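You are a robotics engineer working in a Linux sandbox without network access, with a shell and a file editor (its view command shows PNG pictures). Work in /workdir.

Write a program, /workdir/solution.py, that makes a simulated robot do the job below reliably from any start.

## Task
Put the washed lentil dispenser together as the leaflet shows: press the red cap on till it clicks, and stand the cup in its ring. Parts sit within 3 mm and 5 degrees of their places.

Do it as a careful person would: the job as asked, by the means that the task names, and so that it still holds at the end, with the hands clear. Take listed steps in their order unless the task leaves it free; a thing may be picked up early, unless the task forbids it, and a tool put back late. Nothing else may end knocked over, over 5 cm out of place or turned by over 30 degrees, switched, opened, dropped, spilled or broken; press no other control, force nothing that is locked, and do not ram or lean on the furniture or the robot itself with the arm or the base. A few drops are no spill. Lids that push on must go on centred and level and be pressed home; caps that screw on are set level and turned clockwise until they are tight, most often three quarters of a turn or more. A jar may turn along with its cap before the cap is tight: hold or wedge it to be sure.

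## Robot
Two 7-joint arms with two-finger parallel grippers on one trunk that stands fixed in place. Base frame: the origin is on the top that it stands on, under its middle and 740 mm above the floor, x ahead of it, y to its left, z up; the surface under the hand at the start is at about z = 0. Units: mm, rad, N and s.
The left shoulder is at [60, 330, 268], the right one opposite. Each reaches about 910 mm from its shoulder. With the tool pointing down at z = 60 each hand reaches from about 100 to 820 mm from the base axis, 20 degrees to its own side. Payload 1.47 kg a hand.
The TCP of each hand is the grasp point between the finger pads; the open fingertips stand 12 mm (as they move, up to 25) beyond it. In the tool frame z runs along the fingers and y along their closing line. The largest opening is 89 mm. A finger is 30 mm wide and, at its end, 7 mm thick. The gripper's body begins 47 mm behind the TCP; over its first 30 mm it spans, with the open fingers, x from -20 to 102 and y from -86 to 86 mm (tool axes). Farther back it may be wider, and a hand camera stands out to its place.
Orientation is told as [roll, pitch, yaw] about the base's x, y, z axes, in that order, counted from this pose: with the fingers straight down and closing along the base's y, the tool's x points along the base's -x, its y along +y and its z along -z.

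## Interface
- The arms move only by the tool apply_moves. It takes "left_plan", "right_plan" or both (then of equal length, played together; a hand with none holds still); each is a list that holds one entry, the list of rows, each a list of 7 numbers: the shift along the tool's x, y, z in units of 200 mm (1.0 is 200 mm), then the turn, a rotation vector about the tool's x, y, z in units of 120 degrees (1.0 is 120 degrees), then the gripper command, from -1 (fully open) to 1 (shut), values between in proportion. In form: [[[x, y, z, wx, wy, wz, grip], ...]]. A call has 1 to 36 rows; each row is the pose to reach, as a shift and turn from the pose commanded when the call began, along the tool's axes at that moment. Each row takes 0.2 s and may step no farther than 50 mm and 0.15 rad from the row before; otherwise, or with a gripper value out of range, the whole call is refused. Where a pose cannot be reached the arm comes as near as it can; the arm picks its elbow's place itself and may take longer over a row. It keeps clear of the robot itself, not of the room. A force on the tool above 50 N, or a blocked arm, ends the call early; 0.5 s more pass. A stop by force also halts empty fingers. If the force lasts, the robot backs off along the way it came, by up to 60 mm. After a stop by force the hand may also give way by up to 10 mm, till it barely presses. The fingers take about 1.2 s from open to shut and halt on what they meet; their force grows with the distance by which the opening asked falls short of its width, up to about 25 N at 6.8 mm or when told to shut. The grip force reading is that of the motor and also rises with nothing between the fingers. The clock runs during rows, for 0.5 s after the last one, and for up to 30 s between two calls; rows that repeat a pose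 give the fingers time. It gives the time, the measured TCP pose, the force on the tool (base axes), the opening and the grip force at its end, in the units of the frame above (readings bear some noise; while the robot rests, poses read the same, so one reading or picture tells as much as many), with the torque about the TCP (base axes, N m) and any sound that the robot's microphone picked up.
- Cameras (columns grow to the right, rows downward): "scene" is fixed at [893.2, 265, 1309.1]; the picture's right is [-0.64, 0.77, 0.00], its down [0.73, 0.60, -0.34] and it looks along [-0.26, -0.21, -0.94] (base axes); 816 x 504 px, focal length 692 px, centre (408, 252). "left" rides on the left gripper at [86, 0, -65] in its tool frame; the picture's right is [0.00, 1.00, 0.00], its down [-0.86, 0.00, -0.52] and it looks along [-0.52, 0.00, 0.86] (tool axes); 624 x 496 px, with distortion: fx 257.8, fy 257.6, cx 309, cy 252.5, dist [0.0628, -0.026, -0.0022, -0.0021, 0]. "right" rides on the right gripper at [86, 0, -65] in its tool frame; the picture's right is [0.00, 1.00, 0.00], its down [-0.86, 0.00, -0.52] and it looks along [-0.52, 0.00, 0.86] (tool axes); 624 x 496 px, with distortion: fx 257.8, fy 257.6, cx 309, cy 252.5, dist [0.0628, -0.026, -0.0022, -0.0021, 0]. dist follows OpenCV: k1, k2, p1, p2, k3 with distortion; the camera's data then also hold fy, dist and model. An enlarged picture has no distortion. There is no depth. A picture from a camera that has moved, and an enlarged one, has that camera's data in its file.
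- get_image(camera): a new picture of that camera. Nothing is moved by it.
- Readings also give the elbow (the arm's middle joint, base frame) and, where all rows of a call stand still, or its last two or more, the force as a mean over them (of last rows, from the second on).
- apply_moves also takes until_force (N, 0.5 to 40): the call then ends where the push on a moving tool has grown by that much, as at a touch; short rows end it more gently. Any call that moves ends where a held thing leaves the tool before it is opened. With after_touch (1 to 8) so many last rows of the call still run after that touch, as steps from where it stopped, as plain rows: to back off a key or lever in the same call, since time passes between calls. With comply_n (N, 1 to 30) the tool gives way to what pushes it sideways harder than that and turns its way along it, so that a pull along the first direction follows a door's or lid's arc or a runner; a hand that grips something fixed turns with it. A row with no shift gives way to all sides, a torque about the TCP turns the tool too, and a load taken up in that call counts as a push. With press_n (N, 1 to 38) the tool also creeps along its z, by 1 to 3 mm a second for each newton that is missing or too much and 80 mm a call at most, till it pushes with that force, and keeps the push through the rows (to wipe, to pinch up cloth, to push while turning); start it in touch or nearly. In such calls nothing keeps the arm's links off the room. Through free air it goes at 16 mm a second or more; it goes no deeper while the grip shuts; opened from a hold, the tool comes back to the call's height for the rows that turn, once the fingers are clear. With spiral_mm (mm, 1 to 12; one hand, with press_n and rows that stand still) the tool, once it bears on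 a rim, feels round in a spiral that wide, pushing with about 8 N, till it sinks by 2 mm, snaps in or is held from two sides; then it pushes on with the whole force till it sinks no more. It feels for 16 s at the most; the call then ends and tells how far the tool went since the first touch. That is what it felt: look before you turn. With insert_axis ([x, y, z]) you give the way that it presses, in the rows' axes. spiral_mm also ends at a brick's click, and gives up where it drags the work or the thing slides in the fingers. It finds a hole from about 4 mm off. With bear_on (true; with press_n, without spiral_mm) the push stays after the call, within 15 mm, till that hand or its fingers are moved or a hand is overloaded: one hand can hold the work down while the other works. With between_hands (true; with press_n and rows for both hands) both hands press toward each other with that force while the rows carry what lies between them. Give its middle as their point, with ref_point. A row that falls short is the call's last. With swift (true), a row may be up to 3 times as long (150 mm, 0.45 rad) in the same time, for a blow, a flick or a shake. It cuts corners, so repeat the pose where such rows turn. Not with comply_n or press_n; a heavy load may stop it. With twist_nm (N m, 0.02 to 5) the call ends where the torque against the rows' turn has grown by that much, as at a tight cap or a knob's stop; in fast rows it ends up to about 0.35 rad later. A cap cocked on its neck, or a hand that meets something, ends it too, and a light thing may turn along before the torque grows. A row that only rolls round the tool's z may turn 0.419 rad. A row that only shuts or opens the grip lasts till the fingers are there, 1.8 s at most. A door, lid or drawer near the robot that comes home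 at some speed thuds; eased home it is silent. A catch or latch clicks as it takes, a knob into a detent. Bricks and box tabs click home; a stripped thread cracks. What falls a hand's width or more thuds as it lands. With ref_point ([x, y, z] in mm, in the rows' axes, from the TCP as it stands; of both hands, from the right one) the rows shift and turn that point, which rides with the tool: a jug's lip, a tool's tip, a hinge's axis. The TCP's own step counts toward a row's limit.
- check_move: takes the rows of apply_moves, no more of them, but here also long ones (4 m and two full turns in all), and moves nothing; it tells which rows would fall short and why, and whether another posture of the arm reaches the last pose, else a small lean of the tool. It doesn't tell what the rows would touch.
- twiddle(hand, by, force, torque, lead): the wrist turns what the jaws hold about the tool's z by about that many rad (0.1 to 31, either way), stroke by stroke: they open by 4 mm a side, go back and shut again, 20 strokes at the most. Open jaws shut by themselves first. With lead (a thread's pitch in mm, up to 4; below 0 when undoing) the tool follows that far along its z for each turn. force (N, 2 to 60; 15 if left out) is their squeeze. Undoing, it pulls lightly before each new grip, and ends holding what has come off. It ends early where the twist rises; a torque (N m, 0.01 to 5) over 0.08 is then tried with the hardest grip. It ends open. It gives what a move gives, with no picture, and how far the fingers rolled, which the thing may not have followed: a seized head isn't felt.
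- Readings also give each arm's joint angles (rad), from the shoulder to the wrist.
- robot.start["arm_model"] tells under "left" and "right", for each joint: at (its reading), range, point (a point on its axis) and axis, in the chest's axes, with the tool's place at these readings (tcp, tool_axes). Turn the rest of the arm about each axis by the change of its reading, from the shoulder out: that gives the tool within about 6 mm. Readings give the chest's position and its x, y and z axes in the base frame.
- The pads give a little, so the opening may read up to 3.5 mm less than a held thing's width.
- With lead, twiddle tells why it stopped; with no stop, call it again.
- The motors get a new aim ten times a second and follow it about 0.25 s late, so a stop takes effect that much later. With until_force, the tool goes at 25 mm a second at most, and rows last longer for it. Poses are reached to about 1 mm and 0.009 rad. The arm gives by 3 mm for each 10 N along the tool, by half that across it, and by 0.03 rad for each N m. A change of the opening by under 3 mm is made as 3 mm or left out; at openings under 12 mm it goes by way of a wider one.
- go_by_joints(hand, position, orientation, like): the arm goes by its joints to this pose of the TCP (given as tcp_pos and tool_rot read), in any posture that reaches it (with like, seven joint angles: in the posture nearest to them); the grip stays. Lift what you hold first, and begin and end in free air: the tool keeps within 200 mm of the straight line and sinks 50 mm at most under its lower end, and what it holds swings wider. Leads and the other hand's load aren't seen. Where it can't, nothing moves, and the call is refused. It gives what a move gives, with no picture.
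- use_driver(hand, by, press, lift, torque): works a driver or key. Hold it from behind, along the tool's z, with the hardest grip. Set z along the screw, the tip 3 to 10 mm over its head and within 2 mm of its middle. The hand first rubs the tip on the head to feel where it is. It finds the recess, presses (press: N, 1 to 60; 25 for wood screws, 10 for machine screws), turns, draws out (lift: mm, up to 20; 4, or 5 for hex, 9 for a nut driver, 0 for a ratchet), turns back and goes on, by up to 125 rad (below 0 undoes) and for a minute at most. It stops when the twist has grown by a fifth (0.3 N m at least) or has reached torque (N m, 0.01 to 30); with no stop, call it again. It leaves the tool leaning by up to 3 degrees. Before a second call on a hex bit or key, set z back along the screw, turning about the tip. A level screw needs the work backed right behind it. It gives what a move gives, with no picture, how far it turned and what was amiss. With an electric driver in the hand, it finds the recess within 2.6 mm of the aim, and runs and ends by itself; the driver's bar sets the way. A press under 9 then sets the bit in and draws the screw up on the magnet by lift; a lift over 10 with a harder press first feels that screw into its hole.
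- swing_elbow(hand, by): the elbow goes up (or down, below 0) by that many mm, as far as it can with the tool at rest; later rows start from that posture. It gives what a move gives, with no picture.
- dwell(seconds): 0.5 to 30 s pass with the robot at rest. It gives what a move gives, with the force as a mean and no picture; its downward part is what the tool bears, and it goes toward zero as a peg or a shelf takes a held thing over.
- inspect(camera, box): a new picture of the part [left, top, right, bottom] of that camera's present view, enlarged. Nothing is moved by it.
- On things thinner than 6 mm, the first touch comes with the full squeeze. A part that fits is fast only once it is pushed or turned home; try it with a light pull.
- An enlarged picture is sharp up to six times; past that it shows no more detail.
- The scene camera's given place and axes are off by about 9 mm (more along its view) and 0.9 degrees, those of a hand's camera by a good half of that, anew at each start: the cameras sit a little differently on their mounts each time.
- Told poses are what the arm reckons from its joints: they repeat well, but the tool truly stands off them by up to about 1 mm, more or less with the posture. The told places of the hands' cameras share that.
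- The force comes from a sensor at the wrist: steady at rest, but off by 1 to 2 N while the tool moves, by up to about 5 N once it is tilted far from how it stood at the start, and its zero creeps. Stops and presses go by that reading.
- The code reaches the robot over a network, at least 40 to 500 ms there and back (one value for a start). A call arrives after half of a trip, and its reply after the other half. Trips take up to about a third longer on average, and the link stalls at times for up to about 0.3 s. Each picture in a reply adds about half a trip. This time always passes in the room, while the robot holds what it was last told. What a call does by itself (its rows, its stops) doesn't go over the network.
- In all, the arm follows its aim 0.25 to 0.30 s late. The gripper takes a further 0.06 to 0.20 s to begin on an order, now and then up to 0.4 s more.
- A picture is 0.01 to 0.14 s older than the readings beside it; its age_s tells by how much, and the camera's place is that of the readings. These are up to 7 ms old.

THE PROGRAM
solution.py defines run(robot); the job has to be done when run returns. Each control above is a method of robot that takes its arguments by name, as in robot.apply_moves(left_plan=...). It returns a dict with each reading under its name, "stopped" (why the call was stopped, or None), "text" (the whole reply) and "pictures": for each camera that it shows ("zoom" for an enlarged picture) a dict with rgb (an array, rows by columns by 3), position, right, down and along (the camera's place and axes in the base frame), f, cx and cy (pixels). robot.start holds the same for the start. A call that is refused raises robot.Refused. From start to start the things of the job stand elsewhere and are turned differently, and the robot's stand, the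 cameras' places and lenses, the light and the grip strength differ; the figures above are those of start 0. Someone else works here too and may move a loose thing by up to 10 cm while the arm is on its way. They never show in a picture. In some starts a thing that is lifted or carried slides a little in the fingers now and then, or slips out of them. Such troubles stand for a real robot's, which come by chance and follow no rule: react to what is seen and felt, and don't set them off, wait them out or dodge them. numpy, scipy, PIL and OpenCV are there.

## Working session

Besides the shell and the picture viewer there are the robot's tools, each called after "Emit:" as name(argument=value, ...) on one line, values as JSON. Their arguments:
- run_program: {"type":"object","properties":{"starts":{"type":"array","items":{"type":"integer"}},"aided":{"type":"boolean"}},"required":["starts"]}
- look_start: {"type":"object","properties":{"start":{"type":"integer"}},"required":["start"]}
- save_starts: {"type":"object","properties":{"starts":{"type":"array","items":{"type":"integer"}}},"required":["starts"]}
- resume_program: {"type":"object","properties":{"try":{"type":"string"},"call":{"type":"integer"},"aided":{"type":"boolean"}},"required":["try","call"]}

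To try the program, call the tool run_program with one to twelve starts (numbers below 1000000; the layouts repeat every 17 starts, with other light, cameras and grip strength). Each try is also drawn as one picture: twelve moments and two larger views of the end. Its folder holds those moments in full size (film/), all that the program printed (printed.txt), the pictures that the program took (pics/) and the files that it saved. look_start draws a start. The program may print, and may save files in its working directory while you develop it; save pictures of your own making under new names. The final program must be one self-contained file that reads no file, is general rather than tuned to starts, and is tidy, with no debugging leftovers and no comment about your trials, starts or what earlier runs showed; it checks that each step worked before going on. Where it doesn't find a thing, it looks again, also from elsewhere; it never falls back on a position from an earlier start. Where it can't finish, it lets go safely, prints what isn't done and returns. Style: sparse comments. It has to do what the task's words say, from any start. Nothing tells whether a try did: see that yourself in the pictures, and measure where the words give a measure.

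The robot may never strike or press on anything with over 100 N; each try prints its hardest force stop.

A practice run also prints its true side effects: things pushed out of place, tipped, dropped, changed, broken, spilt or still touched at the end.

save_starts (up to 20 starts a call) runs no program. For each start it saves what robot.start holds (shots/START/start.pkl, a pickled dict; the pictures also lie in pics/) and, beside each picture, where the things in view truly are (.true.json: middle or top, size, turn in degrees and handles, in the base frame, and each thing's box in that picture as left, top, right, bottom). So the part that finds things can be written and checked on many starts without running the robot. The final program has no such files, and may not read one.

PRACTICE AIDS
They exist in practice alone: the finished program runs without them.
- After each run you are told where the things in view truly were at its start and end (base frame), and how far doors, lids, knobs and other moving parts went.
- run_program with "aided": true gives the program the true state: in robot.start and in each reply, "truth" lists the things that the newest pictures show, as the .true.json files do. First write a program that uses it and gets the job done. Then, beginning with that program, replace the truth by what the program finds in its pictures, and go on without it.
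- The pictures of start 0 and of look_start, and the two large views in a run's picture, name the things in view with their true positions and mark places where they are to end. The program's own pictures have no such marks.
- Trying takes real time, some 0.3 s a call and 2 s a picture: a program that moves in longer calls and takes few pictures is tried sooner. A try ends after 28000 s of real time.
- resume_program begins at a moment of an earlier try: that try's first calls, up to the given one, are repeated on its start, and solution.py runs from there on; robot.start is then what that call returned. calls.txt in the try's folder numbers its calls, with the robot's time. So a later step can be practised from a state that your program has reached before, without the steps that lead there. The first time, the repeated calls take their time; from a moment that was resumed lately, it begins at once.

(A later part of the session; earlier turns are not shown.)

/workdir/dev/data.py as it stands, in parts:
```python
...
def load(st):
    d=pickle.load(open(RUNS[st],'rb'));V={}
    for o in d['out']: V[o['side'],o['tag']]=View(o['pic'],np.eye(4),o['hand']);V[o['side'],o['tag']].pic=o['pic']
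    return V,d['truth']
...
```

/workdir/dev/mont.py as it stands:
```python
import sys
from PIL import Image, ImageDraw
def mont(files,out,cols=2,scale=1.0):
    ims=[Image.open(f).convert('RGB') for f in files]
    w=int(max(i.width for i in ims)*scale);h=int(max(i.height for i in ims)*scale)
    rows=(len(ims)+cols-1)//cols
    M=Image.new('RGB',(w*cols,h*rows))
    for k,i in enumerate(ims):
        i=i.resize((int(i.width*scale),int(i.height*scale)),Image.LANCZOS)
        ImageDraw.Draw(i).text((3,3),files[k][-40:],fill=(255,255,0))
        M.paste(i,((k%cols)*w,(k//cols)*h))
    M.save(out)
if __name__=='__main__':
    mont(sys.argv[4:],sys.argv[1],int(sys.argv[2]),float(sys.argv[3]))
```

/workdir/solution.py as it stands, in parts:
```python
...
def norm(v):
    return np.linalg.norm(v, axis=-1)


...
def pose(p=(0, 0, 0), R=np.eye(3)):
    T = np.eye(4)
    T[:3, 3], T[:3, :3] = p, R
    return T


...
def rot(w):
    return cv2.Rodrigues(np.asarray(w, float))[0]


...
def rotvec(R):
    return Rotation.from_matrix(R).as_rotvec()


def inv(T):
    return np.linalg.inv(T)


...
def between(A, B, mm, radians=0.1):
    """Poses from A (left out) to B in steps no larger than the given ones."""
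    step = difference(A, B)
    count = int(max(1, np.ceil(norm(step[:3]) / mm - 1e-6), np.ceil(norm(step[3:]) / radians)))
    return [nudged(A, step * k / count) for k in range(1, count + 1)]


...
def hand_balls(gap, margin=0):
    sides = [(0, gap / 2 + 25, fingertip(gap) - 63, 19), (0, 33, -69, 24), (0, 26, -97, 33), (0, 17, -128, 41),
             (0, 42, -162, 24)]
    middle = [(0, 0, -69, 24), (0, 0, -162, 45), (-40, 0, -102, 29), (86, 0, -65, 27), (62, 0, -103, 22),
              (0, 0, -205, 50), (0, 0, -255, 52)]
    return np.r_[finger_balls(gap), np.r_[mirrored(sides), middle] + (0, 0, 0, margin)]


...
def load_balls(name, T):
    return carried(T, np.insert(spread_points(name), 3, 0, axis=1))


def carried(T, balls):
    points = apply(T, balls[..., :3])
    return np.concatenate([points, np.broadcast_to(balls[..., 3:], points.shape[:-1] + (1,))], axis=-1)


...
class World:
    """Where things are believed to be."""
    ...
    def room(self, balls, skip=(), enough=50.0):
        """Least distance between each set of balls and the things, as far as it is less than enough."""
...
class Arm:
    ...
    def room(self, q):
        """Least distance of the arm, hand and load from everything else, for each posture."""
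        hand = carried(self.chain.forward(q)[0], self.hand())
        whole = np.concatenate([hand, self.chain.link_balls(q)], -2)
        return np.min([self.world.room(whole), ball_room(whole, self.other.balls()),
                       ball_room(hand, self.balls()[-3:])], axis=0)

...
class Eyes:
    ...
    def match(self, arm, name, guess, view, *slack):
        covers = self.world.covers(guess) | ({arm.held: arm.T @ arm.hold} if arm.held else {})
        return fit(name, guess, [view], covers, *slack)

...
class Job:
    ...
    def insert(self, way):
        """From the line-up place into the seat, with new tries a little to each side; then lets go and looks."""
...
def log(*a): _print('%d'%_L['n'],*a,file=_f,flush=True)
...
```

View /tmp/m.png

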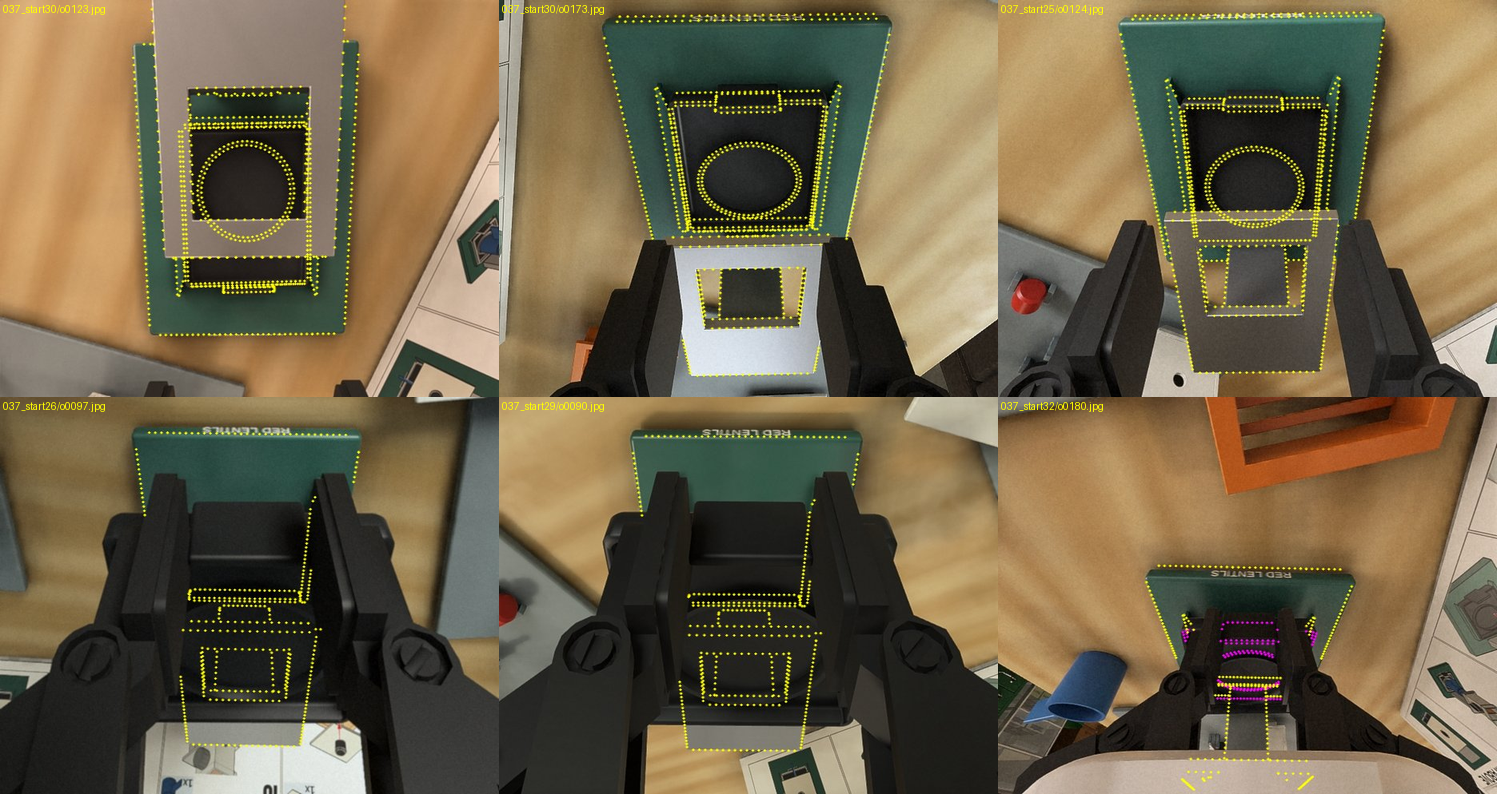

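```bash
cd /workdir/dev; cat > t_stat.py <<'EOF'
import pickle,sys,glob,numpy as np
sys.path.insert(0,'/workdir')
import os;os.chdir('/tmp')
from solution import *
import collections
np.set_printoptions(suppress=True,precision=1,linewidth=170)
import re
R=collections.defaultdict(list)
for d in sum((glob.glob('/workdir/runs/%s_*'%b) for b in sys.argv[1:]),[]):
    stage='tray'
    for l in open(d+'/log.txt'):
        m=re.match(r'\d+ PLAN (\w+)',l)
        if m: stage=m[1]
        m=re.match(r'\d+ see (\w+) (held)? q ([\d.]+) seen ([\d.]+) d (\S+) err (\S+) ',l)
        if m and float(m[3])>.22:
            s=float(m[4]);b=0 if s<.07 else 1 if s<.12 else 2 if s<.18 else 3 if s<.3 else 4
            e=np.array(m[6].split(','),float)
            if abs(e).max()<12: R[stage,m[1],m[2] or '',b].append(e)
for k in sorted(R):
    e=np.array(R[k])
    if len(e)>5 and (k[1]!=k[0] or k[2]): print(k,len(e),'xy p50/p90',np.percentile(norm(e[:,:2]),[50,90]),'z',np.percentile(e[:,2],[10,50,90]))
EOF
python t_stat.py 037
```

```text
('axle', 'axle', 'held', 4) 70 xy p50/p90 [1.3 2.2] z [-0.6 -0.1  0.5]
('axle', 'housing', '', 1) 9 xy p50/p90 [2.3 2.7] z [-2.1 -2.1 -1.8]
('axle', 'housing', '', 3) 30 xy p50/p90 [3.4 4.9] z [-1.  -0.8  0.4]
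('axle', 'housing', '', 4) 16 xy p50/p90 [1.1 3. ] z [-0.5  0.   1.1]
('axle', 'stand', '', 2) 12 xy p50/p90 [0.8 2.1] z [-2.   0.2  0.7]
('axle', 'stand', '', 3) 7 xy p50/p90 [1.7 4. ] z [-1.4  0.4  1.1]
('cap', 'axle', '', 4) 18 xy p50/p90 [0.7 1.1] z [-2.1 -1.9 -0.8]
('cap', 'cap', 'held', 4) 46 xy p50/p90 [0.9 1.5] z [-0.9  0.3  1.1]
('cap', 'housing', '', 2) 15 xy p50/p90 [1.6 2.6] z [-1.2 -0.7 -0.1]
('cap', 'housing', '', 3) 6 xy p50/p90 [1.9 2.7] z [-0.4 -0.1  0.2]
('cap', 'housing', '', 4) 6 xy p50/p90 [0.9 1.2] z [-1.6 -0.6  0.3]
('cap', 'stand', '', 3) 10 xy p50/p90 [0.5 1.1] z [-1.  -0.7 -0.1]
('cap', 'stand', '', 4) 6 xy p50/p90 [0.7 1.4] z [-2.6 -0.8 -0.1]
('cup', 'cup', 'held', 3) 26 xy p50/p90 [1.2 2.4] z [-0.7  0.1  1.4]
('cup', 'cup', 'held', 4) 38 xy p50/p90 [1.2 2.4] z [-0.8  0.6  1.7]
('cup', 'stand', '', 2) 18 xy p50/p90 [2.3 4.9] z [-2.  -0.7 -0.2]
('cup', 'stand', '', 3) 29 xy p50/p90 [1.7 3.3] z [-1.6 -0.8  0.7]
('cup', 'stand', '', 4) 8 xy p50/p90 [1.3 2.3] z [-2.  -1.3 -0.5]
('hopper', 'hopper', 'held', 4) 39 xy p50/p90 [0.7 1.1] z [-1.4 -0.5  0.8]
('hopper', 'housing', '', 4) 31 xy p50/p90 [0.5 0.8] z [-1.2 -0.5 -0.2]
('hopper', 'stand', '', 3) 16 xy p50/p90 [0.5 0.8] z [-1.4 -0.9  0.4]
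('housing', 'housing', 'held', 4) 41 xy p50/p90 [0.8 1.5] z [-0.1  0.4  1. ]
('housing', 'stand', '', 2) 8 xy p50/p90 [1.4 1.6] z [0.1 0.5 0.5]
('housing', 'stand', '', 3) 42 xy p50/p90 [0.6 1.1] z [-0.4  0.6  0.9]
('lid', 'lid', 'held', 4) 34 xy p50/p90 [1.1 2.4] z [-2.6 -0.2  1.3]
('lid', 'sieve', '', 1) 10 xy p50/p90 [0.6 1.9] z [-2.3 -1.3 -0.4]
('lid', 'sieve', '', 2) 6 xy p50/p90 [0.4 0.6] z [-1.6 -1.2 -0.1]
('lid', 'stand', '', 3) 13 xy p50/p90 [0.6 1. ] z [-1.3 -0.5  0.2]
('sieve', 'hopper', '', 3) 6 xy p50/p90 [0.6 1.3] z [-0.7 -0.2  0.8]
('sieve', 'hopper', '', 4) 20 xy p50/p90 [0.9 1.3] z [-1.2 -0.6  0. ]
('sieve', 'sieve', 'held', 4) 36 xy p50/p90 [0.9 1.7] z [-1.4 -0.6  0. ]
('sieve', 'stand', '', 3) 14 xy p50/p90 [0.5 1.3] z [-1.4 -0.9 -0.2]
('tray', 'stand', '', 0) 10 xy p50/p90 [7.6 7.6] z [-3.5 -3.5 -3.5]
('tray', 'stand', '', 1) 35 xy p50/p90 [2.5 7.7] z [-3.4 -1.3  0.5]
('tray', 'stand', '', 2) 35 xy p50/p90 [1.6 5.7] z [-1.6 -0.9 -0. ]
('tray', 'stand', '', 3) 8 xy p50/p90 [0.7 2.4] z [-0.8 -0.4 -0.1]
('tray', 'stand', '', 4) 25 xy p50/p90 [0.5 1.5] z [-1.7 -1.  -0.3]
('tray', 'tray', 'held', 3) 95 xy p50/p90 [1.5 5. ] z [-5.3 -0.1  1.6]
('tray', 'tray', 'held', 4) 10 xy p50/p90 [0.8 1.1] z [-0.2  0.2  0.9]
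('wheel', 'housing', '', 3) 11 xy p50/p90 [0.8 1.3] z [-0.7  0.4  0.4]
('wheel', 'housing', '', 4) 21 xy p50/p90 [0.9 1.7] z [-0.8  0.3  0.9]
('wheel', 'stand', '', 3) 18 xy p50/p90 [1.  1.7] z [-0.6  0.1  0.9]
('wheel', 'wheel', 'held', 4) 41 xy p50/p90 [1.1 1.9] z [-1.  -0.2  0.3]
```

```bash
cd /workdir/dev; W=150 ./lg 037_start25 600 790 "PLAN|STOP|blocked|entered|confirm |PRINT|see cup|slides" | head -34; echo; W=150 ./lg 037_start31 250 520 "PLAN|STOP|blocked|entered|confirm |PRINT"; echo;  W=150 ./lg 037_start26 470 535 "PLAN|STOP|blocked|entered|confirm |PRINT|move"
```

```text
600 see cup  q 0.66 seen 0.70 d 0.3,-0.4,0.3|-0.3,-0.3,0 err 0.6,0.1,0.8 y -53.2/-53 t 0.4/0
606 see cup  q 0.63 seen 0.70 d -0.2,0,-0.2|0.3,0.3,0 err 0.5,0,0.6 y -53.2/-53 t 0.1/0
611 see cup held q 0.58 seen 0.58 d 0.7,-0.2,0.6|0,0,0.1 err 0.4,0.8,0.5 y -53.1/-53 t 0.1/0
611 slides 0.58 0.39 0.61 0.58 0.17 0.54 0.57 0.21 0.18 0.37 0.18 0.19 -> err 0.4,0.8,0.5 y -53.1/-53 t 0.1/0
615 see cup held q 0.56 seen 0.60 d -0.4,1.6,-3.6|0.7,0.8,-0.3 err 0.5,0.2,-0.1 y -155.1/-155 t 0.9/3
621 PLAN cup 2.8 right cost 2.8 grip [  0.  -67.8  52.5] z [ 0.   0.5 -0.9] lean 30 DOWN None
628 see cup  q 0.72 seen 0.83 d -0.1,-2.3,-3.4|-0.3,0.2,0.7 err 1.1,-3,-2.4 y -153.9/-154 t 0.5/0
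631 see cup  q 0.72 seen 0.84 d 0.4,-0.4,0.3|0,0,-0.1 err 1.6,-3.4,-2.1 y -154.1/-154 t 0.5/0
634 see cup  q 0.13 seen 0.61 d -2.8,-0.5,-2.7|-0.6,-2.7,-1.3 err -53.9,56.6,-5.6 y -155.3/-154 t 2.8/0
634 PRINT Setback: the cup is not where it should be.
661 PLAN cup 2.7 right cost 2.7 grip [  0.  -67.8  52.5] z [ 0.   0.5 -0.9] lean 30 DOWN None
667 see cup  q 0.70 seen 0.84 d 0.4,-3.2,-2.6|-0.6,0.4,0.2 err 0.6,-2.1,-2.4 y -154.1/-154 t 0.5/0
670 see cup  q 0.71 seen 0.84 d 0.2,-0.2,0.2|0.1,0,0 err 0.8,-2.4,-2.2 y -154.2/-154 t 0.4/0
673 see cup  q 0.71 seen 0.60 d 0.3,-0.4,0.2|0.2,0.3,0.2 err 1.1,-2.9,-1.8 y -154.0/-154 t 0.4/0
679 see cup  q 0.53 seen 0.52 d 0.2,0.2,0.5|0.1,-0.1,0.1 err 1.3,-2.8,-1.3 y -153.9/-154 t 0.3/0
684 see cup held q 0.37 seen 0.27 d -2.8,4.3,0.1|0.7,0.7,0.2 err 1.5,-2.7,18.9 y -153.7/-154 t 1.3/0
684 slides 0.43 0.53 0.64 0.52 0.53 0.28 0.34 0.50 0.67 0.55 0.49 0.23 -> err 0.6,-1.5,-0.3 y -153.7/-154 t 1.4/0
688 see cup held q 0.61 seen 0.40 d 0.2,0,-0.2|0.7,1.2,-0.2 err -0.1,0.5,-0.8 y 42.2/42 t 1.6/1
693 see cup held q 0.59 seen 0.40 d -0.1,0.7,0.3|0,-0.1,-0.1 err -1,1.2,-0.3 y 42.2/42 t 0.1/0
696 see cup held q 0.60 seen 0.41 d 0.1,0.2,0|-0.3,0.1,0.1 err 0,1.2,-0.8 y 42.6/42 t 0.3/0
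701 see cup held q 0.62 seen 0.44 d 0.6,0.4,0.2|-0.4,0.2,0 err -0.2,0.9,-0.6 y 44.3/44 t 0.1/0
706 see cup held q 0.61 seen 0.40 d 0.1,0.1,0|-0.4,0,0.1 err -0.3,1.7,-0.5 y 44.2/44 t 0.2/0
707 PRINT Setback: the right hand fell short: stopped in row 1 (right hand): the force on the tool changed by as much as was asked; the commanded pose
716 see cup held q 0.67 seen 0.43 d 1.4,0.7,-1.3|0.9,-1,-0.2 err -0.9,-1.4,-1.3 y 144.9/145 t 1.0/2
723 PLAN cup 2.8 right cost 2.8 grip [  0.  -67.8  52.5] z [ 0.   0.5 -0.9] lean 30 DOWN None
726 see cup  q 0.72 seen 0.85 d -0.3,0.3,-0.6|0,0,-0.4 err -0.4,-1.1,-1.2 y 145.0/145 t 0.1/0
729 see cup  q 0.69 seen 0.84 d -0.6,-1.2,-0.3|-0.2,0,0.1 err -1.1,-2.3,-1.6 y 145.1/145 t 0.3/0
732 see cup  q 0.63 seen 0.60 d -0.3,-0.4,0.2|0.1,0.2,0.4 err -1.4,-2.6,-1.5 y 145.5/145 t 0.4/0
738 see cup  q 0.50 seen 0.47 d -0.5,0.4,0.3|0.1,-0.1,-0.6 err -1.7,-2.4,-1.1 y 144.9/145 t 0.2/0
743 see cup held q 0.54 seen 0.30 d -0.2,-0.2,0.2|-0.5,-0.4,0.1 err -2,-1.8,-0.6 y 145.1/145 t 0.5/0
743 slides 0.60 0.42 0.23 0.54 0.29 0.21 0.56 0.49 0.21 0.24 0.34 0.23 -> err -2,-1.8,-0.6 y 145.1/145 t 0.5/0
747 see cup held q 0.57 seen 0.31 d 0.8,0.9,-0.2|0.1,-0.4,0.2 err -1.8,2.5,-1.6 y 42.5/42 t 0.1/0
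752 see cup held q 0.59 seen 0.28 d 0.2,-0.6,-0.1|0.2,-0.1,0 err -1.7,2.5,-0.8 y 44.5/44 t 0.6/0
755 see cup held q 0.60 seen 0.27 d 0.3,-0.6,-0.1|-0.1,-0.2,-0.1 err -1.6,2.8,-1.1 y 44.4/44 t 0.3/0

262 entered wheel [0.5 0.  0.1]
268 confirm wheel 0,0.8,-0.2|-5.9,-0.2,-0.1
268 PLAN axle 2.2 left cost 2.2 grip [24.2 -4.4 16.5] z [-0.2  0.3 -1. ] lean 12 DOWN None
315 blocked axle [46.2 -0.1  0.6]
328 blocked axle [46.1 -0.1  1.2]
346 blocked axle [45.  -0.3  2. ]
359 blocked axle [47.   0.   0.2]
372 blocked axle [46.5  1.1  1.1]
390 blocked axle [47.7 -1.5  0.6]
391 PRINT Setback: the axle does not go in.
409 PLAN axle 1.5 left cost 1.5 grip [17.   0.  16.1] z [ 0.  0. -1.] lean 16 DOWN None
455 blocked axle [45.4 -0.4  2.1]
468 blocked axle [46.1 -0.4  1.4]
492 entered axle [ 0.8 -0.2  1.6]
500 confirm axle -0.2,-0.5,1.8|0.8,0.2,1
500 PLAN cap 5.5 left cost 2.6 grip [-9.  0. 19.] z [ 0.  0. -1.] lean 0 DOWN [423.3 228.7  19.9]

471   move left 1 {} -> 460.2,-28.9,154 F -0.5,0.3,-0.8 gap 56.3 
477 confirm axle 0,-0.1,0.7|-0.1,-0.7,-0.1
477 PLAN cap 4.9 left cost 4.9 grip [-17.5   0.   22.7] z [ 0.  0. -1.] lean 1 DOWN None
478   move left 1 {} -> 518.9,-45.3,257 F -0.8,-0.1,0 gap 36.4 
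491   move left 12 {'until_force': 6} -> 581,130.4,43.7 F -0.2,0.2,-0.4 gap 36.4 
494   move left 1 {} -> 581.3,130.5,43.9 F 0.8,0.5,-0.1 gap 22.0 
501   move right 1 {} -> 350.8,-339.3,398.6 F 0.5,0,0.5 gap 0.0 
507   move right 3 {'until_force': 7} -> 461,-13.5,156.3 F 0.5,-0.2,0.2 gap 0.0 
510 PRINT Setback: no free way for the left arm.
511   move right 3 {'until_force': 12} -> 459.1,-2.8,154.2 F 0.6,-0.6,0 gap 0.0 
518   move right 3 {'until_force': 7} -> 461.2,-13.9,156 F 0.8,1.6,0.1 gap 0.0 
521 PRINT Setback: no free way for the left arm.
522   move right 3 {'until_force': 12} -> 461.7,-5.1,153.5 F 0.6,-0.3,0.1 gap 0.0 
530   move right 3 {'until_force': 7} -> 461.7,-13.6,155.5 F 1,0.7,0 gap 0.0 
533 PRINT Setback: no free way for the left arm.
534   move right 3 {'until_force': 12} -> 461.7,-5,154.7 F 0.9,-0.4,0.3 gap 0.0 
```

```bash
cd /workdir/dev; W=175 ./lg 037_start25 688 712 "see|move|PRINT"; echo; W=150 ./lg 037_start31 290 332 "see|move|blocked"; W=150 ./lg 037_start31 470 500 "see|move|blocked|entered"
```

```text
688 see cup held q 0.61 seen 0.40 d 0.2,0,-0.2|0.7,1.2,-0.2 err -0.1,0.5,-0.8 y 42.2/42 t 1.6/1
689 see stand  q 0.49 seen 0.32 d -0.2,1.4,0.4|0.1,0,0.1 err -0.6,0.7,-1.4 y 42.4/42 t 0.2/0
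693 see cup held q 0.59 seen 0.40 d -0.1,0.7,0.3|0,-0.1,-0.1 err -1,1.2,-0.3 y 42.2/42 t 0.1/0
693 see stand  q 0.55 seen 0.28 d -0.4,1.1,0|0.1,-0.1,-0.2 err -1,1.7,-1.4 y 42.2/42 t 0.2/0
696 see cup held q 0.60 seen 0.41 d 0.1,0.2,0|-0.3,0.1,0.1 err 0,1.2,-0.8 y 42.6/42 t 0.3/0
696 see stand  q 0.35 seen 0.17 d -0.3,-0.3,-0.4|0,0,1.9 err -4.9,-1.7,-1.8 y 44.3/44 t 0.2/0
701 see cup held q 0.62 seen 0.44 d 0.6,0.4,0.2|-0.4,0.2,0 err -0.2,0.9,-0.6 y 44.3/44 t 0.1/0
701 see stand  q 0.34 seen 0.17 d -0.3,-0.2,-0.5|0,0,1.8 err -4.9,-1.5,-1.9 y 44.2/44 t 0.2/0
706 see cup held q 0.61 seen 0.40 d 0.1,0.1,0|-0.4,0,0.1 err -0.3,1.7,-0.5 y 44.2/44 t 0.2/0
706 see stand  q 0.53 seen 0.19 d 2.7,2.5,0.2|0,0,1.4 err -0.9,1.2,-1.3 y 43.8/44 t 0.1/0
707   move right 1 {'until_force': 7} -> 582,-5.1,101.4 F 1.6,-0.7,-0.4 gap 4.8 stopped in row 1 (right hand): the force on the tool changed by as much as was asked; the comma
707 PRINT Setback: the right hand fell short: stopped in row 1 (right hand): the force on the tool changed by as much as was asked; the commanded pose now lies on the row's li
709   move right 16 {'until_force': 12} -> 514.3,-68.2,103.5 F 0.4,0,0.3 gap 4.8 
710   move right 20 {'until_force': 12} -> 513,-66.4,219.2 F 0,0.1,0.1 gap 4.8 
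711   move right 1 {'until_force': 12} -> 516.2,-68.4,217.4 F -0.1,-0.3,0.2 gap 4.8 

290 see axle held q 0.64 seen 0.41 d -0.5,0.2,-0.2|-0.3,0.1,-0.1 err -1.2,-1.6,-0.5 y 91.5/8 t 0.6/90
293 see axle held q 0.68 seen 0.41 d -0.1,-0.2,-0.4|0,0.1,-0.3 err -2.2,-0.6,0.1 y 59.2/-22 t 0.4/90
294 see stand  q 0.33 seen 0.24 d -1.7,-1.1,-1.2|0,0,-0.2 err -2.8,-1.4,-2 y 59.2/60 t 0.0/0
297 see axle held q 0.70 seen 0.41 d 0.2,-0.4,0.5|0,0,0.1 err -1.8,-0.9,0.2 y 58.8/-15 t 0.7/89
297 see housing  q 0.43 seen 0.18 d 0.2,-1.1,0.1|0,0,0.2 err -1.9,-2.1,-1.9 y 59.3/60 t 0.4/0
300 see axle held q 0.69 seen 0.42 d 0,-0.4,0.3|0,0.1,0.1 err -2.5,-1.4,-0.4 y 59.4/-23 t 0.3/90
300 see housing  q 0.45 seen 0.24 d -1.7,-1.4,1.3|0.2,-0.1,0 err -3.9,-2.5,-0.8 y 59.1/60 t 0.2/0
301   move left 1 {'until_force': 7} -> 562.1,139.9,154.2 F 0.4,-0.3,-0.7 gap 37.2 
305 see axle held q 0.68 seen 0.41 d -0.1,-0.4,0.5|-0.1,0.1,0.1 err -1.7,-1.2,-0.5 y 58.9/-35 t 0.4/90
305 see housing  q 0.45 seen 0.26 d -1.9,-1.6,1.3|0.2,-0.1,-0.5 err -4.1,-2.6,-0.8 y 58.6/60 t 0.2/0
310 see axle held q 0.68 seen 0.41 d -0.2,-0.1,0|0,0.1,0.2 err -1.9,-0.9,-0.1 y 58.4/-32 t 0.4/90
310 see housing  q 0.46 seen 0.25 d -1.9,-1.2,1.1|0.1,-0.1,-0.3 err -4.1,-2.3,-1 y 58.8/60 t 0.2/0
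314   move left 36 {'until_force': 4} -> 547.8,114.4,154.5 F 1.3,0.6,-0.2 gap 37.2 stopped in row 18 (left hand): the force on the tool changed by as 
315   move left 21 {'until_force': 4} -> 547.5,114.2,154.3 F 0.9,0.1,-0.1 gap 37.2 stopped in row 4 (left hand): the force on the tool changed by as m
315 blocked axle [46.2 -0.1  0.6]
318 see axle held q 0.69 seen 0.41 d 0.1,-0.1,0.3|-0.3,0.3,0.2 err -1.5,-0.8,0.1 y 58.7/-26 t 0.4/90
318 see housing  q 0.45 seen 0.23 d -1.9,-1.5,1.2|0.2,-0.1,-0.5 err -4,-2.6,-0.8 y 58.6/60 t 0.2/0
323 see axle held q 0.67 seen 0.41 d 0.1,-0.3,0.3|-0.3,0.3,0.3 err -1.7,-0.4,-0.1 y 58.3/-32 t 0.0/90
323 see housing  q 0.47 seen 0.25 d -2.1,-1.3,1.2|0.1,-0.1,-0.6 err -4.2,-2.4,-0.9 y 58.5/60 t 0.2/0
327   move left 36 {'until_force': 4} -> 547.5,114.4,154.4 F 1,0.1,-0.6 gap 37.2 stopped in row 18 (left hand): the force on the tool changed by as mu
328   move left 21 {'until_force': 4} -> 547.2,114.1,154.8 F 2.2,-0.3,0 gap 37.2 stopped in row 4 (left hand): the force on the tool changed by as muc
328 blocked axle [46.1 -0.1  1.2]
331 see axle held q 0.69 seen 0.41 d -0.1,-0.3,0.3|-0.4,0.3,0.3 err -2.6,-0.6,0.2 y 57.9/-26 t 0.7/90
331 see housing  q 0.45 seen 0.25 d -2,-1.3,1.2|0.2,-0.1,-0.5 err -4.2,-2.3,-0.8 y 58.6/60 t 0.2/0
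471 see axle held q 0.59 seen 0.68 d -0.4,-0.5,-0.1|0,0.1,0.2 err -0.5,0.5,0 y 58.9/-22 t 0.2/90
471 see housing  q 0.59 seen 0.07 d 0.7,0.1,0|0,0,-0.5 err -2.4,-0.8,-2.1 y 58.6/60 t 0.4/0
476 see axle held q 0.59 seen 0.68 d 0.2,-0.1,-0.7|0,0.1,0.3 err 0.2,0.1,-0.7 y 59.0/-19 t 0.4/89
476 see housing  q 0.66 seen 0.08 d 0.9,0.5,0|0,0,-0.4 err -2.2,-0.4,-2.1 y 58.7/60 t 0.4/0
481 see axle held q 0.59 seen 0.68 d -0.3,-0.5,-0.3|0,0.1,0.3 err -0.2,0,-0.2 y 59.0/-14 t 0.7/89
481 see housing  q 0.68 seen 0.09 d 0.6,0.5,0|0,0,-0.3 err -2.5,-0.5,-2.1 y 58.8/60 t 0.4/0
485   move left 36 {'until_force': 4} -> 540.1,111.8,154.3 F 0.9,-0.2,-0.9 gap 37.5 stopped in row 19 (left hand): the force on the tool changed by as
486   move left 20 {'until_force': 4} -> 519.2,78.3,153.9 F 0.9,-0.7,-1.5 gap 37.5 
492 entered axle [ 0.8 -0.2  1.6]
494   move left 1 {} -> 517.3,74.1,154.1 F 0.3,-0.8,-0.6 gap 56.4 
499 see stand  q 0.59 seen 0.15 d 0.7,1.3,-0.1|0,0.1,0 err -2.1,0,-2.2 y 59.2/60 t 0.1/0
500 see housing  q 0.54 seen 0.45 d 0.5,0.4,0.5|0,0,0.5 err -1.6,-0.6,-1.6 y 59.6/60 t 0.3/0
500 see axle  q 0.37 seen 0.37 d -0.7,-0.8,0.1|0.5,1,1.7 err -0.4,-0.8,0.3 y 60.6/-31 t 0.9/90
```

```bash
cd /workdir/runs; ls 037_start25/o069* 037_start25/o070* 037_start31/o030* 037_start31/o031*| tr '\n' ' '; python ../dev/mont.py /tmp/m.png 3 0.8 037_start25/o0693.jpg 037_start25/o0696.jpg 037_start25/o0701.jpg $(ls 037_start31/o030* 037_start31/o031* | tail -3)
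```

```text
037_start25/o0693.jpg 037_start25/o0696.jpg 037_start25/o0701.jpg 037_start25/o0706.jpg 037_start31/o0300.jpg 037_start31/o0305.jpg 037_start31/o0310.jpg 037_start31/o0318.jpg 
```

View /tmp/m.png

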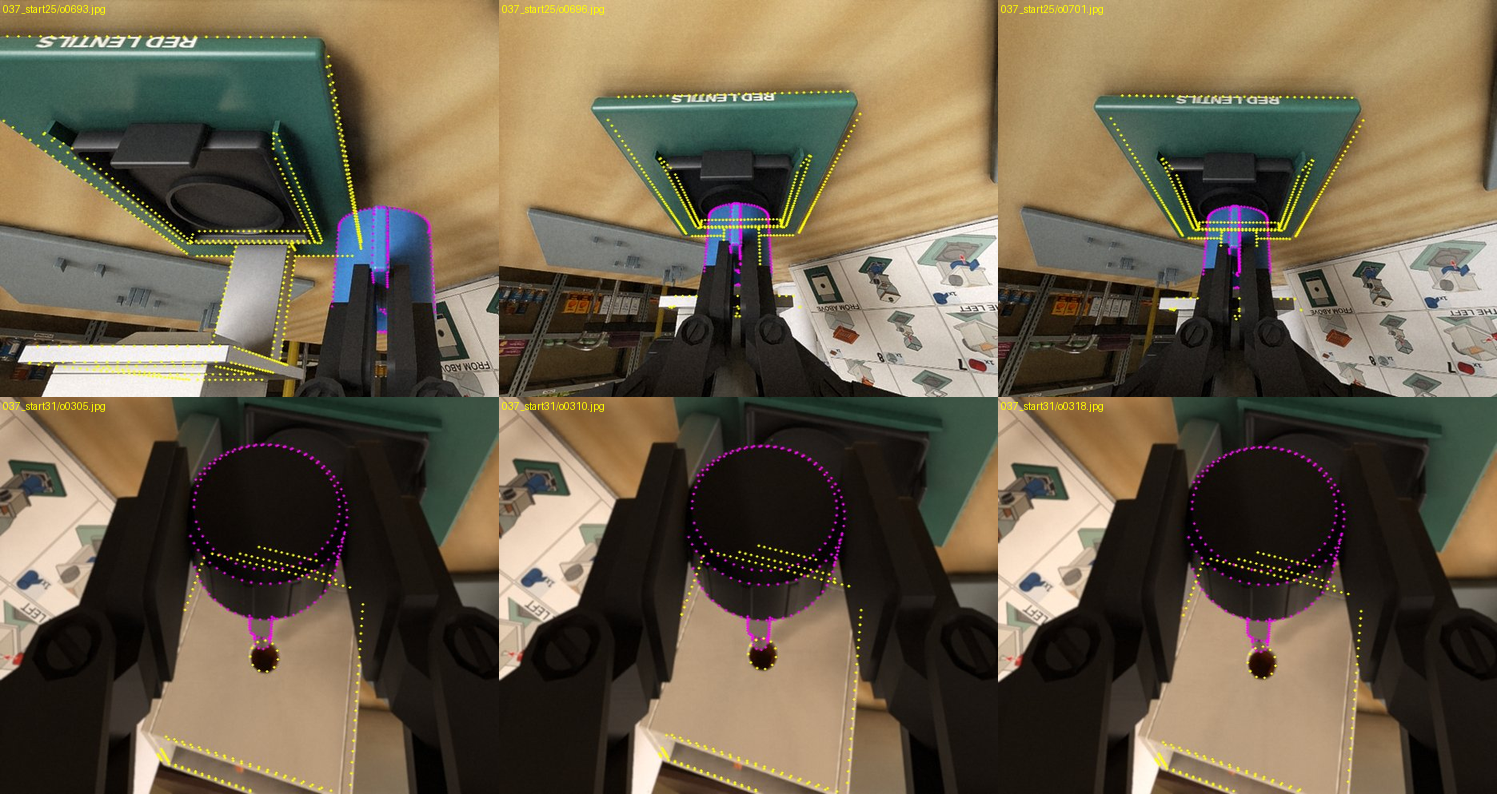

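```bash
cd /workdir/runs/037_start25; sed -n '688,700p' calls.txt | cut -c1-260; ls film; grep -n "6[89][0-9] " log.txt | grep -v "see\|slides" | cut -c1-150| tail -5
```

```text
688 881.6 s inspect
689 881.8 s inspect
690 882.8 s apply_moves
691 885.4 s apply_moves
692 886.5 s dwell
693 886.5 s inspect
694 888.9 s apply_moves
695 890.0 s dwell
696 890.1 s inspect
697 891.0 s apply_moves
698 891.9 s apply_moves
699 892.7 s apply_moves
700 893.7 s dwell
00_0s.png
01_35s.png
02_72s.png
03_107s.png
04_155s.png
05_219s.png
06_307s.png
07_454s.png
08_639s.png
09_750s.png
10_878s.png
11_1007s.png
324:680   move right 1 {} -> 391.1,-11.8,51 F -0.5,-0.1,-0.4 gap 4.8 
```

```bash
cd /workdir/dev; cat > t_x.py <<'EOF'
import pickle,sys,os,numpy as np
sys.path.insert(0,'/workdir');os.chdir('/tmp')
from solution import *
np.set_printoptions(suppress=True,precision=1,linewidth=170)
def sees(run):
    f=open('/workdir/runs/%s/sees.pkl'%run,'rb')
    while True:
        try: yield pickle.load(f)
        except EOFError: return
st=pickle.load(open(sorted(__import__('glob').glob('/workdir/runs/037_start25/state05*.pkl'))[-1],'rb'))
w=World();w.places.update(st['places']);del w.places['cup'];print(st['fitted'])
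S={(s['n'],s['name']):s for s in sees('037_start25')}
stand=S[693,'stand']['T']
mount=pose((86,0,-65),rot(rotvec(np.array([[0,1,0],[-.857,0,-.515],[-.515,0,.857]]).T)))
A,B=(S[n,'cup']['told']@inv(mount) for n in(693,696))
for n in(693,696): print(n,(inv(stand)@S[n,'cup']['T'])[:3,3],(inv(stand)@S[n,'cup']['told']@inv(mount))[:3])
hold=inv(A)@S[693,'cup']['T']
for k,T in enumerate(between(A,B,10)):
    hb=carried(T,hand_balls(4.8));r=[(round(w.room(b[None]),1),i) for i,b in enumerate(hb)];m=min(r)
    print(k,m,hand_balls(4.8)[m[1]],round(w.room(load_balls('cup',T@hold)),1))
EOF
python t_x.py
```

```text
['tray', 'housing', 'wheel', 'axle', 'cap', 'hopper', 'sieve', 'lid']
693 [-89.9   1.9  32.4] [[ -0.   -1.   -0.  -90.3]
 [ -0.9   0.    0.5 -59.5]
 [ -0.5   0.   -0.9 103.4]]
696 [-0.8  0.7 30.9] [[  0.   -1.   -0.   -1.1]
 [ -0.9  -0.    0.5 -60.7]
 [ -0.5  -0.   -0.9 101.7]]
0 (np.float64(-40.3), 8) [11.5  5.9 21.1  3.5] -57.3
1 (np.float64(-40.5), 8) [11.5  5.9 21.1  3.5] -57.5
2 (np.float64(-40.7), 8) [11.5  5.9 21.1  3.5] -57.4
3 (np.float64(-40.8), 8) [11.5  5.9 21.1  3.5] -57.2
4 (np.float64(-41.0), 8) [11.5  5.9 21.1  3.5] -57.1
5 (np.float64(-41.2), 8) [11.5  5.9 21.1  3.5] -56.9
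6 (np.float64(-41.4), 8) [11.5  5.9 21.1  3.5] -56.8
7 (np.float64(-41.6), 8) [11.5  5.9 21.1  3.5] -56.7
8 (np.float64(-41.7), 8) [11.5  5.9 21.1  3.5] -56.9
```

```bash
cd /workdir/dev; sed -i "s/del w.places\['cup'\]/del w.places['cup'],w.places['unseen']/; s/round(w.room(load_balls('cup',T@hold)),1))/round(w.room(load_balls('cup',T@hold)),1),sorted(r)[1:4])/; s/round(w.room(b\[None\]),1)/round(float(w.room(b[None])),1)/" t_x.py; python t_x.py | tail -10; cd /workdir/runs/037_start25; python ../../dev/mont.py /tmp/m.png 2 1.3 o0684.jpg o0688.jpg
```

```text
 [ -0.5  -0.   -0.9 101.7]]
0 (21.8, 46) [ -40.    0. -102.   29.] 14.0 [(24.8, 39), (28.9, 33), (30.0, 27)]
1 (15.2, 46) [ -40.    0. -102.   29.] 8.3 [(20.7, 27), (23.9, 33), (23.9, 39)]
2 (9.9, 46) [ -40.    0. -102.   29.] 7.3 [(12.3, 27), (14.7, 18), (15.6, 17)]
3 (5.3, 18) [-11.5  -5.9  14.1   3.5] 7.3 [(6.0, 27), (6.6, 46), (7.1, 17)]
4 (0.4, 18) [-11.5  -5.9  14.1   3.5] 6.7 [(3.8, 17), (5.1, 27), (5.9, 46)]
5 (0.5, 18) [-11.5  -5.9  14.1   3.5] 6.8 [(0.6, 1), (3.9, 0), (3.9, 17)]
6 (0.7, 1) [-11.5   5.9  14.1   3.5] 6.8 [(0.7, 18), (4.0, 17), (4.1, 0)]
7 (0.9, 1) [-11.5   5.9  14.1   3.5] 7.0 [(0.9, 18), (4.2, 0), (4.2, 17)]
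8 (1.0, 18) [-11.5  -5.9  14.1   3.5] 7.1 [(1.1, 1), (4.3, 17), (4.4, 0)]
```

View /tmp/m.png

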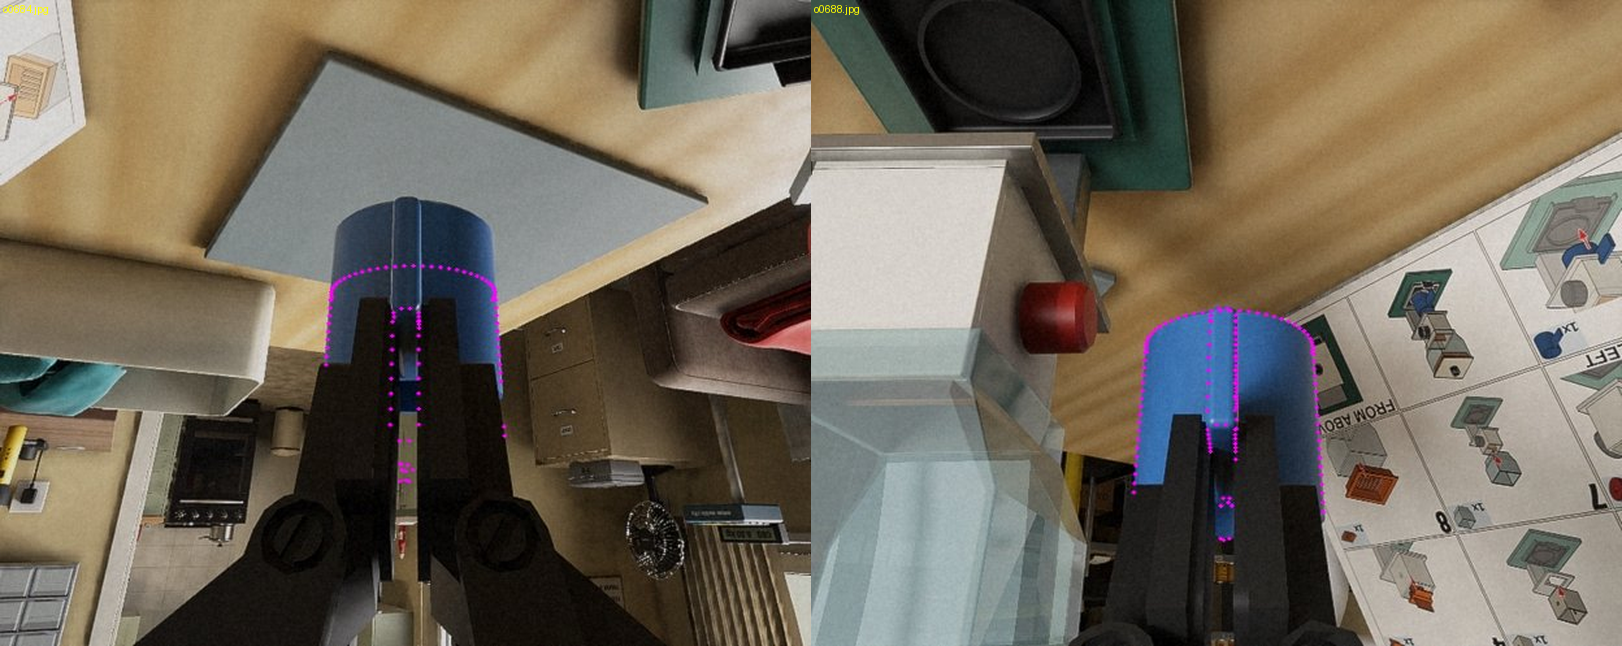

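```bash
cd /workdir/runs; for d in 036_* 037_*; do n=$(grep -m1 "confirm wheel" $d/log.txt | cut -d' ' -f1); [ -z "$n" ] && continue; echo "$d $(grep 'PLAN wheel' $d/log.txt | tail -1 | grep -o 'grip.*lean')  $(grep 'entered wheel' $d/log.txt | tail -1| cut -d' ' -f4-) | $(grep 'see wheel held' $d/log.txt | tail -1 | grep -o 't [0-9.]*/.*') | $(grep "^$n see wheel" $d/log.txt | grep -o 't [0-9.]*/.*') | $(grep -m1 'confirm wheel' $d/log.txt | cut -d' ' -f4) | ax blocked $(grep -c 'blocked axle' $d/log.txt) $(grep 'confirm axle' $d/log.txt | tail -1 | cut -d' ' -f4)"; done; grep -A12 '"paddle wheel"' /workdir/shots/0/pics/000_scene.true.json | tr -d ' \n' | cut -c1-400; ls 037_start31/*.* | grep -v "o0" 
```

```text
036_start17 grip [ 0.   0.  36.5] z [ 0.  0. -1.] lean  [-0.1 -0.5  0.4] | t 0.3/90 | t 4.5/90 | 0.4,0.5,0.4|-4.6,-0.3,0 | ax blocked 0 -0.2,0.4,0.7|0.2,0,0.2
036_start21 grip [ 0.   0.  36.5] z [ 0.  0. -1.] lean  [0.2 0.4 0.1] | t 0.3/90 | t 2.1/90 | 0.8,0.3,0.7|-1.9,0.2,0.1 | ax blocked 1 -0.1,-0.2,1.2|0,0.7,0
036_start22 grip [ 0.   0.  36.5] z [ 0.  0. -1.] lean  [ 0.4 -0.6  0.8] | t 0.4/89 | t 3.2/90 | 0.4,0.6,0.7|-3.3,-0.6,0 | ax blocked 1 -0.2,0.5,0.4|0,-0.1,0.3
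036_start23 grip [ 0.   0.  36.5] z [ 0.  0. -1.] lean  [-0.3  0.5 -0.2] | t 0.4/90 | t 4.3/90 | -1.2,-0.5,-1.3|4,0.9,0.1 | ax blocked 0 0,-0.2,-0.3|0.2,0.4,0.3
036_start27 grip [ 0.   0.  36.5] z [ 0.  0. -1.] lean  [-0.2 -0.3 -0.9] | t 0.3/90 | t 3.9/90 | 0.1,0.5,-1|-3.7,0,-0.1 | ax blocked 0 0.1,0,0.4|-0.1,-0.3,0.7
037_start25 grip [ 0.   0.  36.5] z [ 0.  0. -1.] lean  [ 0.1 -0.3 -0.6] | t 0.2/90 | t 3.2/90 | 0.3,0.9,-0.4|-3.1,-0.6,0.2 | ax blocked 0 -0.2,-0.2,1.1|0.1,-0.2,0.1
037_start26 grip [ 0.   0.  36.5] z [ 0.  0. -1.] lean  [ 0.2 -0.4 -1.1] | t 0.4/90 | t 5.4/90 | 0,0.5,-0.6|-5.5,-0.1,0.2 | ax blocked 0 0,-0.1,0.7|-0.1,-0.7,-0.1
037_start28 grip [ 0.   0.  36.5] z [ 0.  0. -1.] lean  [ 0.5 -0.1  0.3] | t 0.4/90 | t 2.1/90 | -0.1,-0.5,0.5|1.8,-0.2,-0.1 | ax blocked 0 0.1,-0.5,0.3|0,0.2,0.2
037_start29 grip [ 0.   0.  36.5] z [ 0.  0. -1.] lean  [-0.1 -0.3  0.9] | t 0.3/90 | t 3.8/90 | -0.3,0.2,0.4|-3.6,0.4,-0.4 | ax blocked 0 -0.2,-0.2,0.4|-0.2,-0.1,-0.1
037_start30 grip [ 0.   0.  36.5] z [ 0.  0. -1.] lean  [-0.1 -0.2 -0.1] | t 0.2/90 | t 3.1/90 | -0.2,-0.3,0|2.9,-0.2,0.3 | ax blocked 0 -0.1,-0.2,1|0.1,-0.1,0.5
037_start31 grip [ 0.   0.  36.5] z [ 0.  0. -1.] lean  [0.5 0.  0.1] | t 0.5/90 | t 6.0/90 | 0,0.8,-0.2|-5.9,-0.2,-0.1 | ax blocked 8 -0.2,-0.5,1.8|0.8,0.2,1
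037_start32 grip [ 0.   0.  36.5] z [ 0.  0. -1.] lean  [-0.7  0.3 -0.2] | t 0.1/90 | t 2.8/90 | -0.3,0.3,-0.2|-2.9,0.3,0.3 | ax blocked 0 0.1,-0.1,-0.1|-0.2,-0.3,-0.7
037_start33 grip [ 0.   0.  36.5] z [ 0.  0. -1.] lean  [ 0.1  0.1 -0.6] | t 0.2/90 | t 3.4/90 | 0.3,-0.4,-0.4|3.3,0,0 | ax blocked 0 0,0.2,0.2|0.2,-0.2,0.1
037_start41 grip [ 0.   0.  36.5] z [ 0.  0. -1.] lean  [-0.1  0.5 -0.4] | t 0.4/90 | t 3.6/90 | 0.1,-0.4,-0.4|3.4,0,-0.1 | ax blocked 0 -0.1,0.3,0.9|0.5,-0.1,0.7
{"time_s":0.0,"things":[{"name":"dispenserstand","centre":[485.0,-23.0,52.0],"size":[140.0,185.0,103.0],"yaw":115.0,"tilt":0,"foot_top_z":[0.0,103.0],"box":[379,184,471,296]},{"name":"driptray","centre":[606.0,-351.0,20.0],"size":[82.0,104.0,22.0],"yaw":-104.0,"tilt":0,"foot_top_z":[9.0,31.0],"box":[232,161,295,217]},{"name":"wheelhousing","centre":[453.0,195.0,49.0],"size":[54.0,70.0,80.0],"yaw":
037_start31/calls.txt
037_start31/film.png
037_start31/log.txt
037_start31/matches.pkl
037_start31/printed.txt
037_start31/sees.pkl
037_start31/solution.py
037_start31/state0102.pkl
037_start31/state0174.pkl
037_start31/state0227.pkl
037_start31/state0268.pkl
037_start31/state0500.pkl
037_start31/state0600.pkl
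037_start31/state0648.pkl
037_start31/state0693.pkl
037_start31/state0746.pkl
037_start31/state0968.pkl
```

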